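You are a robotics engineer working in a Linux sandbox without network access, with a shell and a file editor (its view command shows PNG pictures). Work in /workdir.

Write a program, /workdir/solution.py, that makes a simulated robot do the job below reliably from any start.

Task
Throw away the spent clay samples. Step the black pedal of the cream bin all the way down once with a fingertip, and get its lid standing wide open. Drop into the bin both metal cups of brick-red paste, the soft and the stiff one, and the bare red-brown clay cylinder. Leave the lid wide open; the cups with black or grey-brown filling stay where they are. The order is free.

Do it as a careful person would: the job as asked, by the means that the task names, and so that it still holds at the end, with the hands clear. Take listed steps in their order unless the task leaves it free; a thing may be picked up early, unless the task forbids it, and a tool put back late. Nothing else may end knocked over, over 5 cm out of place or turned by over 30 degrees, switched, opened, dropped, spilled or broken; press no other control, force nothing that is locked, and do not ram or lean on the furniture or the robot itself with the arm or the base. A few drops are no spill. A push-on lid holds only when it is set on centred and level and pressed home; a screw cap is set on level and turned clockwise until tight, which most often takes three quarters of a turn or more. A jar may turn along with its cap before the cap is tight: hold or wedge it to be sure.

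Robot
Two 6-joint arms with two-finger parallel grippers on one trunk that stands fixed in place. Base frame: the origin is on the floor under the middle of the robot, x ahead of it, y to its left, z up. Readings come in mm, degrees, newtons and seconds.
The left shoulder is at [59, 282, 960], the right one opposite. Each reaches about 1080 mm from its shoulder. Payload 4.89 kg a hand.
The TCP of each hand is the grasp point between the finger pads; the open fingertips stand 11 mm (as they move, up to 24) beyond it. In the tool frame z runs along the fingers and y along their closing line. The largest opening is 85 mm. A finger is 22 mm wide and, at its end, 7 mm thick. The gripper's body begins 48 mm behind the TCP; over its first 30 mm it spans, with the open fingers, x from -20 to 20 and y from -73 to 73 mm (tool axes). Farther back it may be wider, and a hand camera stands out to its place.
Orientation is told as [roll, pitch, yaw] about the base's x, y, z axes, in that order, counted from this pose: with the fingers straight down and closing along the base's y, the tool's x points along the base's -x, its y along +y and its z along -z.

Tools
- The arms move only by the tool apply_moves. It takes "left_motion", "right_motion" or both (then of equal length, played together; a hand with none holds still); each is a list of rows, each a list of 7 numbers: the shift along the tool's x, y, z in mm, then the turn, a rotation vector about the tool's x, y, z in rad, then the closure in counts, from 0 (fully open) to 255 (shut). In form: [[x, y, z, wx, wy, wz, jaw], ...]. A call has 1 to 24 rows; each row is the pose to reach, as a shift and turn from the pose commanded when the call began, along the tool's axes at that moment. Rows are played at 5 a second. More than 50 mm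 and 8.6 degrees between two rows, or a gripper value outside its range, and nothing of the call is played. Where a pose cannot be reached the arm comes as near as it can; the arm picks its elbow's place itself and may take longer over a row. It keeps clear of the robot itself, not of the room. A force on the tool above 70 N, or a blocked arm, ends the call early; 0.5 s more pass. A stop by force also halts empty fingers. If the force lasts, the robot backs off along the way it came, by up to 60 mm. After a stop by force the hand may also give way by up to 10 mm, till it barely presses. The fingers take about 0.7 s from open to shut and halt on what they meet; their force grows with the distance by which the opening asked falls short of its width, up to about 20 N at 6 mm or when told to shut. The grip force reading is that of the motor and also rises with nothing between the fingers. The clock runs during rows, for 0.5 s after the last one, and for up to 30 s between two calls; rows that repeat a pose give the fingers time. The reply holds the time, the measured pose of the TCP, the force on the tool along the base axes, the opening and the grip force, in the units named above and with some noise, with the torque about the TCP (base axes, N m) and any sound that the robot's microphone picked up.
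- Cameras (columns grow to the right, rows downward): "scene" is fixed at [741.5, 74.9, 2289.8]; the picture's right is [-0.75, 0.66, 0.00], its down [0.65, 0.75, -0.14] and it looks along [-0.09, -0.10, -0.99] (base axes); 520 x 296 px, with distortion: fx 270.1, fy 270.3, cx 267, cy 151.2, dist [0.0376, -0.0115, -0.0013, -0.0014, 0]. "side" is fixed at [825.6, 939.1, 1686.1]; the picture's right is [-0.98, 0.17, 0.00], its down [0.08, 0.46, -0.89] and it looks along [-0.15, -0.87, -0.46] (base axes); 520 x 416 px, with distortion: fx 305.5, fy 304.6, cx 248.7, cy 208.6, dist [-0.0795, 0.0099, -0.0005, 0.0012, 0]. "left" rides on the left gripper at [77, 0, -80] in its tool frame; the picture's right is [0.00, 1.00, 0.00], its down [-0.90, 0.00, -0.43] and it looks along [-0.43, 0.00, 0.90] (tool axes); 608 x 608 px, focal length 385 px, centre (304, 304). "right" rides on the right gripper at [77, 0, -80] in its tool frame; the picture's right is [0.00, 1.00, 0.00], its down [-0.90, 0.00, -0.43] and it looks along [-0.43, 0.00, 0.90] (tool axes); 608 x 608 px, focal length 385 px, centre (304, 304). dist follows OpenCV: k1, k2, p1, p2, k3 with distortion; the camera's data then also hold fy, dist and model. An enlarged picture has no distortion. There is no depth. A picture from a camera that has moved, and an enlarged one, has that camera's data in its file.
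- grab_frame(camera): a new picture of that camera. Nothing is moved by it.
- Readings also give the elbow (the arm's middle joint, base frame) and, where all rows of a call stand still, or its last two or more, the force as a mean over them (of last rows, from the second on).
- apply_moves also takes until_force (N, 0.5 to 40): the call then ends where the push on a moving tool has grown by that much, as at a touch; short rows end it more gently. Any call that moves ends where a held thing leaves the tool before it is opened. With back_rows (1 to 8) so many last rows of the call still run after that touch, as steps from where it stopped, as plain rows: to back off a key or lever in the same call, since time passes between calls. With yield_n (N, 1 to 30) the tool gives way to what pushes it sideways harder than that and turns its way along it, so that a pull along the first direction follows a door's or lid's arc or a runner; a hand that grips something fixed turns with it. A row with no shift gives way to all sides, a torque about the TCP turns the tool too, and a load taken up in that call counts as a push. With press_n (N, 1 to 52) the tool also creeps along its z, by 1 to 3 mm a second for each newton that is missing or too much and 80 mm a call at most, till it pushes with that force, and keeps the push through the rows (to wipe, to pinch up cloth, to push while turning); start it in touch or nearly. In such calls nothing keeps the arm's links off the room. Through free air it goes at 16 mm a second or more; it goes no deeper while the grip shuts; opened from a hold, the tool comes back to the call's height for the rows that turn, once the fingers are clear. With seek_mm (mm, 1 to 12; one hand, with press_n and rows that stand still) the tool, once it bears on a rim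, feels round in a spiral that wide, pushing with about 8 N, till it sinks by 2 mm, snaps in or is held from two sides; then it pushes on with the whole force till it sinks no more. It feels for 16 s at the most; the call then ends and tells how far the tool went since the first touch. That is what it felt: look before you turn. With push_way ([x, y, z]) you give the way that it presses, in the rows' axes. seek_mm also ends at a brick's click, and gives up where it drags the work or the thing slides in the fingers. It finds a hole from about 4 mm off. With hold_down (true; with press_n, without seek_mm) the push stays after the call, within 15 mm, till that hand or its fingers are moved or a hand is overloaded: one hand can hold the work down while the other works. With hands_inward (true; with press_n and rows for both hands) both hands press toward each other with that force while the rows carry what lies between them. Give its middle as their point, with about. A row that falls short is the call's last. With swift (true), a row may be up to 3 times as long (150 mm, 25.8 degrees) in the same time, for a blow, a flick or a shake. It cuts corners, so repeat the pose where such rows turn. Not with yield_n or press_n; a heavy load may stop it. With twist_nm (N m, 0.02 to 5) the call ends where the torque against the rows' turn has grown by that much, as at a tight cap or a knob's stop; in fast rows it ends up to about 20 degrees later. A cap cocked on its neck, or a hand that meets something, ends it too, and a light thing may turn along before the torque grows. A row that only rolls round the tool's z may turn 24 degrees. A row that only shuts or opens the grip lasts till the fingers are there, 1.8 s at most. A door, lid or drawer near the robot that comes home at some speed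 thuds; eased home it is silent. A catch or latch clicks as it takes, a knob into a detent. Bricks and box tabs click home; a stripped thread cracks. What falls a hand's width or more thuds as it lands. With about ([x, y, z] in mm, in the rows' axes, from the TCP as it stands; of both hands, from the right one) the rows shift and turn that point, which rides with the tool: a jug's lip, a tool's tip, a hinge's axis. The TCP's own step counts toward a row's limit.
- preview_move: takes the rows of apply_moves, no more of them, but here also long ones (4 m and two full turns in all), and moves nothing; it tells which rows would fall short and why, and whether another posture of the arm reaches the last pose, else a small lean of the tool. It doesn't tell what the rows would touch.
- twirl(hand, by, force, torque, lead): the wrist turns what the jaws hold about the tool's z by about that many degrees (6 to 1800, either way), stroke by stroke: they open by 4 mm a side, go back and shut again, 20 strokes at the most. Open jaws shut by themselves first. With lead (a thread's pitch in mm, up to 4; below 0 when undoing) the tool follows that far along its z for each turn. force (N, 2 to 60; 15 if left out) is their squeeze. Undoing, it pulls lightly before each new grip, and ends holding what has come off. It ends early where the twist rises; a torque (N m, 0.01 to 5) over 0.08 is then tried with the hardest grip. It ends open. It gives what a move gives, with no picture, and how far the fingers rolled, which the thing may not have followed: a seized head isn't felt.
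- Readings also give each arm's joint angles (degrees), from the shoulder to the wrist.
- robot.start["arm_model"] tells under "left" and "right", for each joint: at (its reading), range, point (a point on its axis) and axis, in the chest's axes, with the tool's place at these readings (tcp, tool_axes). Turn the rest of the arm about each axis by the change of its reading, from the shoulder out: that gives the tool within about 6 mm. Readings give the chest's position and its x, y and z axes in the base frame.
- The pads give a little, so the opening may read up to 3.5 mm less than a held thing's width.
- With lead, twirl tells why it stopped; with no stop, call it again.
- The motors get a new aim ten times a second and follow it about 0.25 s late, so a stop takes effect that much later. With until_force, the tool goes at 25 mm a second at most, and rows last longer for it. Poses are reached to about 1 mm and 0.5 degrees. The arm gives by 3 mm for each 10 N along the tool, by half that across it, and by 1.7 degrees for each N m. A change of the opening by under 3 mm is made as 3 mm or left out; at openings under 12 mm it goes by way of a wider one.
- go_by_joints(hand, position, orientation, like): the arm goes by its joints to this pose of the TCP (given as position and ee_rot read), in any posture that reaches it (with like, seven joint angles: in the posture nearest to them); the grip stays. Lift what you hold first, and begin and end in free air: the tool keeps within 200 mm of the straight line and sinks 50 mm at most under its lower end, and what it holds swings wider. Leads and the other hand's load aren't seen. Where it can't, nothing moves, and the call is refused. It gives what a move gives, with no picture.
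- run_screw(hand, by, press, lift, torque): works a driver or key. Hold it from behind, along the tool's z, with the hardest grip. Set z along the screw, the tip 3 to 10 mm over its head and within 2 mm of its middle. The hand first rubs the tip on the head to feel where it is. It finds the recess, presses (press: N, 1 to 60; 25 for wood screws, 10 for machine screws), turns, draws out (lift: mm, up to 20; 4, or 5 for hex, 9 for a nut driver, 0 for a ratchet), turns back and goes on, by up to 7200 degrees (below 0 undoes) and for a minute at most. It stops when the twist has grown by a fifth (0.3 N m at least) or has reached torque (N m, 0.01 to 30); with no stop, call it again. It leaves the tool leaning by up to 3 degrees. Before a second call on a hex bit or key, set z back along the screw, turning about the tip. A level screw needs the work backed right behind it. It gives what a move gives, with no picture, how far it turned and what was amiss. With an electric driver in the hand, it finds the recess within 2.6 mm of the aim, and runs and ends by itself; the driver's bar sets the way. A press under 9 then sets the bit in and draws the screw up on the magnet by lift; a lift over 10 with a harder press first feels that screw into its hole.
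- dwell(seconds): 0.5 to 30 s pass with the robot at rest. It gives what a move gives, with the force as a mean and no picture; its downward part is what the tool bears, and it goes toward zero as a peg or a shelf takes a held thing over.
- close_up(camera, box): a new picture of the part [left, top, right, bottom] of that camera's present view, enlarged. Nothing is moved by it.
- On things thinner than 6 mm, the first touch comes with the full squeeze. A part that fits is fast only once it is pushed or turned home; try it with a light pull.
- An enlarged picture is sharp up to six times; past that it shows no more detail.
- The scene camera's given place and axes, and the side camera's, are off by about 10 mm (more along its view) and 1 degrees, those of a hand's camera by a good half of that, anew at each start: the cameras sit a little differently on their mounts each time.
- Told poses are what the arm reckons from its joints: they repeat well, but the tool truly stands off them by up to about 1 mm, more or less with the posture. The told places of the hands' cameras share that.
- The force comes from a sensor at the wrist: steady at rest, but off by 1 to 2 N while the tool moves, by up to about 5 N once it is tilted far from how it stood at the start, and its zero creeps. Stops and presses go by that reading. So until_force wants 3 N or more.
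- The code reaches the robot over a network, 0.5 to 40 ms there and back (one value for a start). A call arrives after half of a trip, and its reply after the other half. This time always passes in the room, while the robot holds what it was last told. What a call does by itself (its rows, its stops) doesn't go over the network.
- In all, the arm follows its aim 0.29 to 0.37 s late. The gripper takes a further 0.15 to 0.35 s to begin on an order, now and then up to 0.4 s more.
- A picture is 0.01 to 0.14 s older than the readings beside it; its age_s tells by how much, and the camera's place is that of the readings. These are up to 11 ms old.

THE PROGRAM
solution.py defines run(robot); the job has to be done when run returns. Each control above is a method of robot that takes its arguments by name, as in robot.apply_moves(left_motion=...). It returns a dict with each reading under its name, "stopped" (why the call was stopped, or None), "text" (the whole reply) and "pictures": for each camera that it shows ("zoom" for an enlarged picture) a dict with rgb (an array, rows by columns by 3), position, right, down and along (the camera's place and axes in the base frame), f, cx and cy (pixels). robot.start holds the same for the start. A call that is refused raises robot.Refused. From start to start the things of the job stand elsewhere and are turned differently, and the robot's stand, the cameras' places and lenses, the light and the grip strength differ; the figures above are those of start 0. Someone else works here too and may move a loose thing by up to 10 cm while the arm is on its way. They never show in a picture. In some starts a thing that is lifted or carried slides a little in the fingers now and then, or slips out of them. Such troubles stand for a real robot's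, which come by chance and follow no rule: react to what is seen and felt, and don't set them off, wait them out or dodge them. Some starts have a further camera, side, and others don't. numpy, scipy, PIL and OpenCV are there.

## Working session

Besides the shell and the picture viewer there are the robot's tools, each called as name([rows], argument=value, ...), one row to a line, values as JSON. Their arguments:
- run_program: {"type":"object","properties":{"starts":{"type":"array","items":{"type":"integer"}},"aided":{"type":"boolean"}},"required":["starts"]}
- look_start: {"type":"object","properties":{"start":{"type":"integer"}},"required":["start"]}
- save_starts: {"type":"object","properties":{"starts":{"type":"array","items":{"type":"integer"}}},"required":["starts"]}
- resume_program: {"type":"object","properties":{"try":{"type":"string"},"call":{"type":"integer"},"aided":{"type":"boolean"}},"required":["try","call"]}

Start 0 reads:
t: 0.0
left_position: [512.6, 282.1, 1229.3]
left_ee_rot: [0.0, 0.1, 0.0]
left_wrist_force: [0.0, 0.0, 0.0]
left_ft_torque: [0.0, 0.0, 0.0]
left_width: 85.3
left_gripper_force: 0.0
left_joint angles: [0.5, -3.8, 0.0, 80.9, 77.0, 90.0, 0.5]
left_elbow: [31.8, 413.1, 1383.9]
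right_position: [512.9, -282.0, 1229.1]
right_ee_rot: [0.0, 0.0, 0.0]
right_wrist_force: [0.0, 0.0, 0.0]
right_ft_torque: [0.0, 0.0, 0.0]
right_width: 85.3
right_gripper_force: 0.0
right_joint angles: [0.5, -3.8, 0.0, 80.9, 77.1, 90.0, 0.5]
right_elbow: [32.0, -413.0, 1384.0]
chest position: [-0.2, -0.1, 960.0]
chest axes: [[1.0, 0.0, 0.0], [0.0, 1.0, 0.0], [0.0, 0.0, 1.0]]
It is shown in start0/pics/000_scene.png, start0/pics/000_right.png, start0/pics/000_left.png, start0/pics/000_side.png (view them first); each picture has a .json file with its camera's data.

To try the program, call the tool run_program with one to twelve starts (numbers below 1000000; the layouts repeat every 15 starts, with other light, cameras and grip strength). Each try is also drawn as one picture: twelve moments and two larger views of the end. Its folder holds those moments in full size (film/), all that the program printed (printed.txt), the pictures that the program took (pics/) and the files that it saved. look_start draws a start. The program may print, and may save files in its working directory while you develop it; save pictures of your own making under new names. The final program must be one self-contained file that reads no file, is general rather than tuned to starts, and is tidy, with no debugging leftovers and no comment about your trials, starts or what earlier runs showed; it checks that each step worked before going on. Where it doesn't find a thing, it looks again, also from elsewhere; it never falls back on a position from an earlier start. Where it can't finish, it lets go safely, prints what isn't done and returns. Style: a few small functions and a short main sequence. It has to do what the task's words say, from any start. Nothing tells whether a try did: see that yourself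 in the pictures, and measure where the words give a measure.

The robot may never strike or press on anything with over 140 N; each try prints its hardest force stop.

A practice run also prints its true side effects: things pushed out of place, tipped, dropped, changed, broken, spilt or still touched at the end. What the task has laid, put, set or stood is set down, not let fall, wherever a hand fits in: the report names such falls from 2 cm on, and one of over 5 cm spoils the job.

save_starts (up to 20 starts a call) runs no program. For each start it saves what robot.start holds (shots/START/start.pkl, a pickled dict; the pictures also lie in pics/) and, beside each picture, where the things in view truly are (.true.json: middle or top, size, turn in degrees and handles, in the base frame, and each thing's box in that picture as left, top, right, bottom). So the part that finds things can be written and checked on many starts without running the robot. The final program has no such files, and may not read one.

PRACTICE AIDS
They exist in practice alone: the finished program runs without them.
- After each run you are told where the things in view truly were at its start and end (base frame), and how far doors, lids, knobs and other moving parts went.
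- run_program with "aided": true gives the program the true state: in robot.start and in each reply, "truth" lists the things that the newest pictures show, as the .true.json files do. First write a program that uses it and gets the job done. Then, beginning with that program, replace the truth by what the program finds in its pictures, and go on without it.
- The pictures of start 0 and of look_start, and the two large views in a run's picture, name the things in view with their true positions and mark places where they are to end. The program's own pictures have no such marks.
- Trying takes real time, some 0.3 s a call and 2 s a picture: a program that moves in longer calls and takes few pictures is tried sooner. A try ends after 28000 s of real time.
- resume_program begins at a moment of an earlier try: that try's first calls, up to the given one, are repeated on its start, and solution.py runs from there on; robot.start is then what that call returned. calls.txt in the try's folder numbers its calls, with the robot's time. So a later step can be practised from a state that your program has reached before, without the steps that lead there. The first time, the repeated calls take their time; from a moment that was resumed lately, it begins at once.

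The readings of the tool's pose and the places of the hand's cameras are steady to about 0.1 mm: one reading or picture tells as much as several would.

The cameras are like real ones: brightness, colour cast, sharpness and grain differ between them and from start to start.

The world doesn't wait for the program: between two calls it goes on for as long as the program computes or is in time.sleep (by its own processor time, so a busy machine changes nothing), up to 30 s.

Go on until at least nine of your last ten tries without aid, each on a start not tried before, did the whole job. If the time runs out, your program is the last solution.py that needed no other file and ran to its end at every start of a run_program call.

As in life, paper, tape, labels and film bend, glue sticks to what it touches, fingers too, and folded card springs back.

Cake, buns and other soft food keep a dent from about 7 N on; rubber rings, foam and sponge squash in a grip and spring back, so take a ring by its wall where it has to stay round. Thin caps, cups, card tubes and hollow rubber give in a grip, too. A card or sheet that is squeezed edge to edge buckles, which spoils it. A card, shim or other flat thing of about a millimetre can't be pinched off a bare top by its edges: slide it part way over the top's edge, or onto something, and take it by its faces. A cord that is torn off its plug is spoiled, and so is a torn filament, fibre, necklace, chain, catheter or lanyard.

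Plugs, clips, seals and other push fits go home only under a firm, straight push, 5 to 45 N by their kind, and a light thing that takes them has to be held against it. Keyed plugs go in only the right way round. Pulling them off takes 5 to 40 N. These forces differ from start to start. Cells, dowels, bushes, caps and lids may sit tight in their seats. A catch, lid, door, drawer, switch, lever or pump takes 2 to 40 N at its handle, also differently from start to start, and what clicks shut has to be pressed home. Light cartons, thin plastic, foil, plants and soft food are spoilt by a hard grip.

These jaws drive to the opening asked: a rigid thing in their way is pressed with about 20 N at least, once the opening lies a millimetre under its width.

```bash
cd /workdir; ls -laR . | head -50; for f in start0/pics/*.json; do echo $f; cat $f; echo; done; nproc; free -g; python3 -c "import cv2, scipy, numpy; print(cv2.__version__, scipy.__version__, numpy.__version__)"; pip list 2>/dev/null
```

```text
.:
total 16
drwxr-xr-x  4 agent agent 4096 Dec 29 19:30 .
drwxr-xr-x 22 root  root  4096 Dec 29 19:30 ..
drwxr-xr-x  2 agent agent 4096 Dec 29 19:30 pics
drwxr-xr-x  3 agent agent 4096 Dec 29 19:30 start0

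./pics:
total 8
drwxr-xr-x 2 agent agent 4096 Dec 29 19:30 .
drwxr-xr-x 4 agent agent 4096 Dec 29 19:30 ..

./start0:
total 12
drwxr-xr-x 3 agent agent 4096 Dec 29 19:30 .
drwxr-xr-x 4 agent agent 4096 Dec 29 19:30 ..
drwxr-xr-x 2 agent agent 4096 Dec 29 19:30 pics

./start0/pics:
total 1560
drwxr-xr-x 2 agent agent   4096 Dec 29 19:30 .
drwxr-xr-x 3 agent agent   4096 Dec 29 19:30 ..
-rw-r--r-- 1 agent agent    195 Jan  1  1970 000_left.json
-rw-r--r-- 1 agent agent 461565 Jan  1  1970 000_left.png
-rw-r--r-- 1 agent agent    195 Jan  1  1970 000_right.json
-rw-r--r-- 1 agent agent 473223 Jan  1  1970 000_right.png
-rw-r--r-- 1 agent agent    275 Jan  1  1970 000_scene.json
-rw-r--r-- 1 agent agent 248959 Jan  1  1970 000_scene.png
-rw-r--r-- 1 agent agent    275 Jan  1  1970 000_side.json
-rw-r--r-- 1 agent agent 381141 Jan  1  1970 000_side.png
start0/pics/000_left.json
{"position": [435.1, 281.9, 1310.5], "right": [-0.0009, 1.0, -0.0009], "down": [0.9031, 0.0012, 0.4294], "along": [0.4294, -0.0004, -0.9031], "f": 384.6, "cx": 304.0, "cy": 304.0, "age_s": 0.024}
start0/pics/000_right.json
{"position": [435.3, -281.5, 1309.6], "right": [-0.0015, 1.0, -0.0004], "down": [0.9027, 0.0015, 0.4303], "along": [0.4303, 0.0002, -0.9027], "f": 384.6, "cx": 304.0, "cy": 304.0, "age_s": 0.021}
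start0/pics/000_scene.json
{"position": [741.5, 74.9, 2289.8], "right": [-0.7526, 0.6585, 0.0], "down": [0.6522, 0.7455, -0.1374], "along": [-0.0905, -0.1034, -0.9905], "f": 270.1, "cx": 267.0, "cy": 151.2, "fy": 270.3, "dist": [0.0376, -0.0115, -0.0013, -0.0014, 0], "model": "radial", "age_s": 0.108}
start0/pics/000_side.json
{"position": [825.6, 939.1, 1686.1], "right": [-0.9846, 0.1746, 0.0], "down": [0.0812, 0.4577, -0.8854], "along": [-0.1546, -0.8718, -0.4649], "f": 305.5, "cx": 248.7, "cy": 208.6, "fy": 304.6, "dist": [-0.0795, 0.0099, -0.0005, 0.0012, 0], "model": "radial", "age_s": 0.084}
2
               total        used        free      shared  buff/cache   available
Mem:               3           0           3           0           0           3
Swap:              0           0           0
4.12.0 1.16.1 2.3.5
```

View /workdir/start0/pics/000_scene.png

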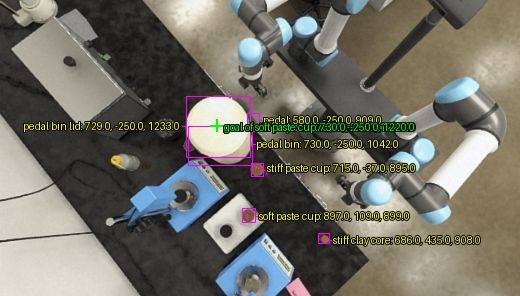

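View /workdir/start0/pics/000_side.png

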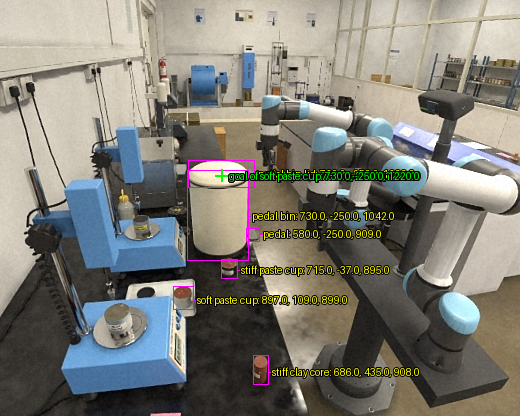

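View /workdir/start0/pics/000_left.png

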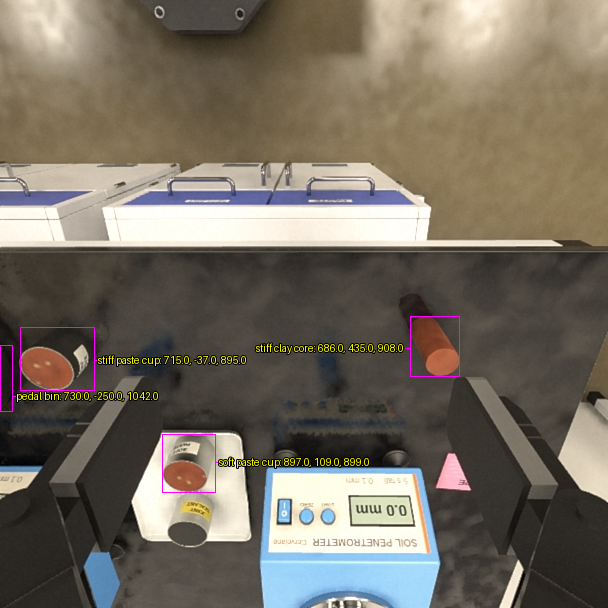

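View /workdir/start0/pics/000_right.png

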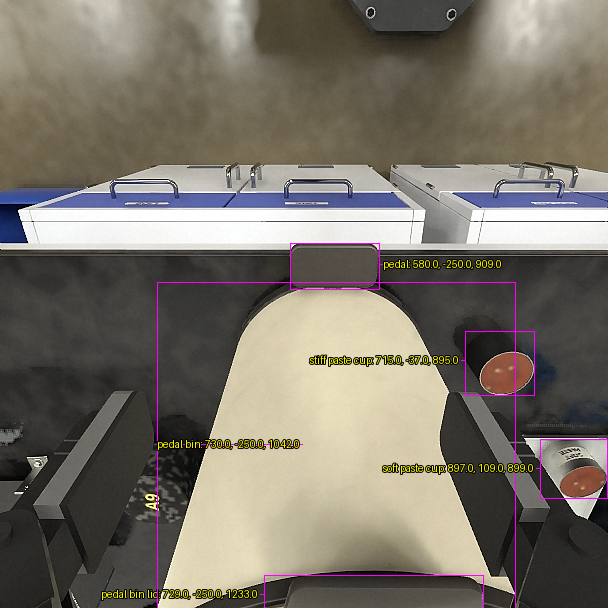

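save_starts(starts=[0,1,2,3,4,5,6,7,8,9,10,11,12,13,14,15,16,17,18,19])

```text
shots/0: start.pkl, pics/000_scene.true.json, pics/000_right.true.json, pics/000_left.true.json, pics/000_side.true.json
shots/1: start.pkl, pics/000_scene.true.json, pics/000_right.true.json, pics/000_left.true.json, pics/000_side.true.json
shots/2: start.pkl, pics/000_scene.true.json, pics/000_right.true.json, pics/000_left.true.json, pics/000_side.true.json
shots/3: start.pkl, pics/000_scene.true.json, pics/000_right.true.json, pics/000_left.true.json, pics/000_side.true.json
shots/4: start.pkl, pics/000_scene.true.json, pics/000_right.true.json, pics/000_left.true.json, pics/000_side.true.json
shots/5: start.pkl, pics/000_scene.true.json, pics/000_right.true.json, pics/000_left.true.json, pics/000_side.true.json
shots/6: start.pkl, pics/000_scene.true.json, pics/000_right.true.json, pics/000_left.true.json, pics/000_side.true.json
shots/7: start.pkl, pics/000_scene.true.json, pics/000_right.true.json, pics/000_left.true.json, pics/000_side.true.json
shots/8: start.pkl, pics/000_scene.true.json, pics/000_right.true.json, pics/000_left.true.json, pics/000_side.true.json
shots/9: start.pkl, pics/000_scene.true.json, pics/000_right.true.json, pics/000_left.true.json, pics/000_side.true.json
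shots/10: start.pkl, pics/000_scene.true.json, pics/000_right.true.json, pics/000_left.true.json, pics/000_side.true.json
shots/11: start.pkl, pics/000_scene.true.json, pics/000_right.true.json, pics/000_left.true.json, pics/000_side.true.json
shots/12: start.pkl, pics/000_scene.true.json, pics/000_right.true.json, pics/000_left.true.json, pics/000_side.true.json
shots/13: start.pkl, pics/000_scene.true.json, pics/000_right.true.json, pics/000_left.true.json, pics/000_side.true.json
shots/14: start.pkl, pics/000_scene.true.json, pics/000_right.true.json, pics/000_left.true.json, pics/000_side.true.json
shots/15: start.pkl, pics/000_scene.true.json, pics/000_right.true.json, pics/000_left.true.json, pics/000_side.true.json
shots/16: start.pkl, pics/000_scene.true.json, pics/000_right.true.json, pics/000_left.true.json, pics/000_side.true.json
shots/17: start.pkl, pics/000_scene.true.json, pics/000_right.true.json, pics/000_left.true.json, pics/000_side.true.json
shots/18: start.pkl, pics/000_scene.true.json, pics/000_right.true.json, pics/000_left.true.json, pics/000_side.true.json
shots/19: start.pkl, pics/000_scene.true.json, pics/000_right.true.json, pics/000_left.true.json, pics/000_side.true.json
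```

```bash
cd /workdir; ls -R shots/0; for f in shots/0/pics/*.true.json; do echo $f; cat $f; echo; done; python3 -c "
import pickle
d=pickle.load(open('shots/0/start.pkl','rb'))
for k,v in d.items():
    if k=='pictures':
        for c,p in v.items(): print(c,{a:(b.shape if a=='rgb' else b) for a,b in p.items()})
    else: print(k,':',v)
"
```

```text
shots/0:
pics
start.pkl

shots/0/pics:
000_left.json
000_left.png
000_left.true.json
000_right.json
000_right.png
000_right.true.json
000_scene.json
000_scene.png
000_scene.true.json
000_side.json
000_side.png
000_side.true.json
shots/0/pics/000_left.true.json
{"time_s": 0.0, "things": [{"name": "pedal", "centre": [580.0, -250.0, 909.0], "handles": [[577.0, -250.0, 914.0]], "moves": "turns", "axis": [0.0, -1.0, 0.0], "pivot": [825.0, -250.0, 906.0], "now": -0.0, "shut_open": [0.0, 6.0]}, {"name": "pedal bin lid", "centre": [729.0, -250.0, 1233.0], "handles": [[593.0, -250.0, 1221.0]], "moves": "turns", "axis": [0.0, 1.0, 0.0], "pivot": [855.0, -250.0, 1219.0], "now": -0.0, "shut_open": [0.0, 94.0]}, {"name": "stiff paste cup", "centre": [715.0, -37.0, 895.0], "size": [64.0, 64.0, 50.0], "yaw": 158.0, "tilt": 0, "foot_top_z": [870.0, 920.0], "box": [20, 327, 94, 390]}, {"name": "pedal bin", "centre": [730.0, -250.0, 1042.0], "size": [250.0, 250.0, 345.0], "yaw": -90.0, "tilt": 0, "foot_top_z": [870.0, 1215.0], "box": [0, 345, 12, 411]}, {"name": "stiff clay core", "centre": [686.0, 435.0, 908.0], "size": [38.0, 38.0, 76.0], "yaw": 116.0, "tilt": 0, "foot_top_z": [870.0, 946.0], "box": [410, 316, 459, 376]}, {"name": "soft paste cup", "centre": [897.0, 109.0, 899.0], "size": [64.0, 64.0, 50.0], "yaw": -72.0, "tilt": 0, "foot_top_z": [874.0, 924.0], "box": [162, 434, 215, 492]}]}
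shots/0/pics/000_right.true.json
{"time_s": 0.0, "things": [{"name": "pedal", "centre": [580.0, -250.0, 909.0], "handles": [[577.0, -250.0, 914.0]], "moves": "turns", "axis": [0.0, -1.0, 0.0], "pivot": [825.0, -250.0, 906.0], "now": -0.0, "shut_open": [0.0, 6.0], "box": [290, 243, 379, 289]}, {"name": "pedal bin lid", "centre": [729.0, -250.0, 1233.0], "handles": [[593.0, -250.0, 1221.0]], "moves": "turns", "axis": [0.0, 1.0, 0.0], "pivot": [855.0, -250.0, 1219.0], "now": -0.0, "shut_open": [0.0, 94.0], "box": [264, 575, 483, 608]}, {"name": "stiff paste cup", "centre": [715.0, -37.0, 895.0], "size": [64.0, 64.0, 50.0], "yaw": 158.0, "tilt": 0, "foot_top_z": [870.0, 920.0], "box": [465, 331, 534, 395]}, {"name": "pedal bin", "centre": [730.0, -250.0, 1042.0], "size": [250.0, 250.0, 345.0], "yaw": -90.0, "tilt": 0, "foot_top_z": [870.0, 1215.0], "box": [157, 282, 515, 608]}, {"name": "stiff clay core", "centre": [686.0, 435.0, 908.0], "size": [38.0, 38.0, 76.0], "yaw": 116.0, "tilt": 0, "foot_top_z": [870.0, 946.0]}, {"name": "soft paste cup", "centre": [897.0, 109.0, 899.0], "size": [64.0, 64.0, 50.0], "yaw": -72.0, "tilt": 0, "foot_top_z": [874.0, 924.0], "box": [540, 439, 607, 498]}]}
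shots/0/pics/000_scene.true.json
{"time_s": 0.0, "things": [{"name": "pedal", "centre": [580.0, -250.0, 909.0], "handles": [[577.0, -250.0, 914.0]], "moves": "turns", "axis": [0.0, -1.0, 0.0], "pivot": [825.0, -250.0, 906.0], "now": -0.0, "shut_open": [0.0, 6.0], "box": [247, 113, 259, 131]}, {"name": "pedal bin lid", "centre": [729.0, -250.0, 1233.0], "handles": [[593.0, -250.0, 1221.0]], "moves": "turns", "axis": [0.0, 1.0, 0.0], "pivot": [855.0, -250.0, 1219.0], "now": -0.0, "shut_open": [0.0, 94.0], "box": [186, 96, 250, 157]}, {"name": "stiff paste cup", "centre": [715.0, -37.0, 895.0], "size": [64.0, 64.0, 50.0], "yaw": 158.0, "tilt": 0, "foot_top_z": [870.0, 920.0], "box": [251, 163, 263, 176]}, {"name": "pedal bin", "centre": [730.0, -250.0, 1042.0], "size": [250.0, 250.0, 345.0], "yaw": -90.0, "tilt": 0, "foot_top_z": [870.0, 1215.0], "box": [188, 126, 252, 165]}, {"name": "stiff clay core", "centre": [686.0, 435.0, 908.0], "size": [38.0, 38.0, 76.0], "yaw": 116.0, "tilt": 0, "foot_top_z": [870.0, 946.0], "box": [318, 233, 329, 243]}, {"name": "soft paste cup", "centre": [897.0, 109.0, 899.0], "size": [64.0, 64.0, 50.0], "yaw": -72.0, "tilt": 0, "foot_top_z": [874.0, 924.0], "box": [242, 208, 255, 222]}]}
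shots/0/pics/000_side.true.json
{"time_s": 0.0, "things": [{"name": "pedal", "centre": [580.0, -250.0, 909.0], "handles": [[577.0, -250.0, 914.0]], "moves": "turns", "axis": [0.0, -1.0, 0.0], "pivot": [825.0, -250.0, 906.0], "now": -0.0, "shut_open": [0.0, 6.0], "box": [246, 228, 259, 241]}, {"name": "pedal bin lid", "centre": [729.0, -250.0, 1233.0], "handles": [[593.0, -250.0, 1221.0]], "moves": "turns", "axis": [0.0, 1.0, 0.0], "pivot": [855.0, -250.0, 1219.0], "now": -0.0, "shut_open": [0.0, 94.0], "box": [188, 160, 254, 187]}, {"name": "stiff paste cup", "centre": [715.0, -37.0, 895.0], "size": [64.0, 64.0, 50.0], "yaw": 158.0, "tilt": 0, "foot_top_z": [870.0, 920.0], "box": [221, 259, 237, 278]}, {"name": "pedal bin", "centre": [730.0, -250.0, 1042.0], "size": [250.0, 250.0, 345.0], "yaw": -90.0, "tilt": 0, "foot_top_z": [870.0, 1215.0], "box": [187, 170, 248, 260]}, {"name": "stiff clay core", "centre": [686.0, 435.0, 908.0], "size": [38.0, 38.0, 76.0], "yaw": 116.0, "tilt": 0, "foot_top_z": [870.0, 946.0], "box": [253, 355, 268, 384]}, {"name": "soft paste cup", "centre": [897.0, 109.0, 899.0], "size": [64.0, 64.0, 50.0], "yaw": -72.0, "tilt": 0, "foot_top_z": [874.0, 924.0], "box": [173, 286, 193, 309]}]}
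stopped : None
text : t: 0.0
left_position: [512.6, 282.1, 1229.3]
left_ee_rot: [0.0, 0.1, 0.0]
left_wrist_force: [0.0, 0.0, 0.0]
left_ft_torque: [0.0, 0.0, 0.0]
left_width: 85.3
left_gripper_force: 0.0
left_joint angles: [0.5, -3.8, 0.0, 80.9, 77.0, 90.0, 0.5]
left_elbow: [31.8, 413.1, 1383.9]
right_position: [512.9, -282.0, 1229.1]
right_ee_rot: [0.0, 0.0, 0.0]
right_wrist_force: [0.0, 0.0, 0.0]
right_ft_torque: [0.0, 0.0, 0.0]
right_width: 85.3
right_gripper_force: 0.0
right_joint angles: [0.5, -3.8, 0.0, 80.9, 77.1, 90.0, 0.5]
right_elbow: [32.0, -413.0, 1384.0]
chest position: [-0.2, -0.1, 960.0]
chest axes: [[1.0, 0.0, 0.0], [0.0, 1.0, 0.0], [0.0, 0.0, 1.0]]
t : 0.0
left_position : [512.6, 282.1, 1229.3]
left_ee_rot : [0.0, 0.1, 0.0]
left_wrist_force : [0.0, 0.0, 0.0]
left_ft_torque : [0.0, 0.0, 0.0]
left_width : 85.3
left_gripper_force : 0.0
left_joint angles : [0.5, -3.8, 0.0, 80.9, 77.0, 90.0, 0.5]
left_elbow : [31.8, 413.1, 1383.9]
right_position : [512.9, -282.0, 1229.1]
right_ee_rot : [0.0, 0.0, 0.0]
right_wrist_force : [0.0, 0.0, 0.0]
right_ft_torque : [0.0, 0.0, 0.0]
right_width : 85.3
right_gripper_force : 0.0
right_joint angles : [0.5, -3.8, 0.0, 80.9, 77.1, 90.0, 0.5]
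right_elbow : [32.0, -413.0, 1384.0]
chest position : [-0.2, -0.1, 960.0]
chest axes : [[1.0, 0.0, 0.0], [0.0, 1.0, 0.0], [0.0, 0.0, 1.0]]
scene {'position': array([ 741.5,   74.9, 2289.8]), 'right': array([-0.7526,  0.6585,  0.    ]), 'down': array([ 0.6522,  0.7455, -0.1374]), 'along': array([-0.0905, -0.1034, -0.9905]), 'f': 270.1, 'cx': 267.0, 'cy': 151.2, 'fy': 270.3, 'dist': array([ 0.0376, -0.0115, -0.0013, -0.0014,  0.    ]), 'model': 'radial', 'age_s': 0.108, 'rgb': (296, 520, 3)}
right {'position': array([ 435.3, -281.5, 1309.6]), 'right': array([-1.5e-03,  1.0e+00, -4.0e-04]), 'down': array([0.9027, 0.0015, 0.4303]), 'along': array([ 4.303e-01,  2.000e-04, -9.027e-01]), 'f': 384.6, 'cx': 304.0, 'cy': 304.0, 'age_s': 0.021, 'rgb': (608, 608, 3)}
left {'position': array([ 435.1,  281.9, 1310.5]), 'right': array([-9.e-04,  1.e+00, -9.e-04]), 'down': array([0.9031, 0.0012, 0.4294]), 'along': array([ 4.294e-01, -4.000e-04, -9.031e-01]), 'f': 384.6, 'cx': 304.0, 'cy': 304.0, 'age_s': 0.024, 'rgb': (608, 608, 3)}
side {'position': array([ 825.6,  939.1, 1686.1]), 'right': array([-0.9846,  0.1746,  0.    ]), 'down': array([ 0.0812,  0.4577, -0.8854]), 'along': array([-0.1546, -0.8718, -0.4649]), 'f': 305.5, 'cx': 248.7, 'cy': 208.6, 'fy': 304.6, 'dist': array([-0.0795,  0.0099, -0.0005,  0.0012,  0.    ]), 'model': 'radial', 'age_s': 0.084, 'rgb': (416, 520, 3)}
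arm_model : {'left': {'at': [0.49, -3.79, 0.0, 80.91, 77.03, 89.98, 0.49], 'range': [[-170.0, 170.0], [-95.0, 112.0], [0.0, 0.0], [2.0, 164.0], [-66.0, 273.0], [-170.0, 170.0], [-175.0, 175.0]], 'point': [[60.0, 420.0, 0.0], [58.8, 282.0, 0.0], [58.8, 282.0, 0.0], [31.8, 413.2, 424.1], [414.0, 410.0, 511.5], [412.9, 283.0, 511.5], [512.7, 282.1, 411.3]], 'axis': [[0.0, 0.0, -1.0], [0.0085, 1.0, 0.0], [0.0, 0.0, 0.0], [0.0085, 1.0, 0.0], [-0.0085, -1.0, 0.0], [1.0, -0.0085, -0.0015], [0.0015, 0.0003, 1.0]], 'slides': [False, False, False, False, False, False, False], 'tcp': [512.5, 282.1, 269.3], 'tool_axes': [[-1.0, -0.0001, 0.0015], [-0.0001, 1.0, -0.0003], [-0.0015, -0.0003, -1.0]]}, 'right': {'at': [0.51, -3.79, 0.0, 80.91, 77.11, 89.99, 0.51], 'range': [[-170.0, 170.0], [-95.0, 112.0], [0.0, 0.0], [2.0, 164.0], [-66.0, 273.0], [-170.0, 170.0], [-175.0, 175.0]], 'point': [[60.0, -420.0, 0.0], [58.8, -282.0, 0.0], [58.8, -282.0, 0.0], [31.8, -413.3, 424.1], [414.0, -409.8, 511.5], [412.8, -282.8, 511.5], [512.8, -281.9, 411.4]], 'axis': [[0.0, 0.0, 1.0], [-0.0089, 1.0, 0.0], [0.0, 0.0, 0.0], [-0.0089, 1.0, 0.0], [0.0089, -1.0, 0.0], [-1.0, -0.0089, 0.0002], [-0.0002, 0.0001, -1.0]], 'slides': [False, False, False, False, False, False, False], 'tcp': [512.8, -281.9, 269.4], 'tool_axes': [[-1.0, -0.0001, 0.0002], [-0.0001, 1.0, 0.0001], [-0.0002, 0.0001, -1.0]]}}
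```

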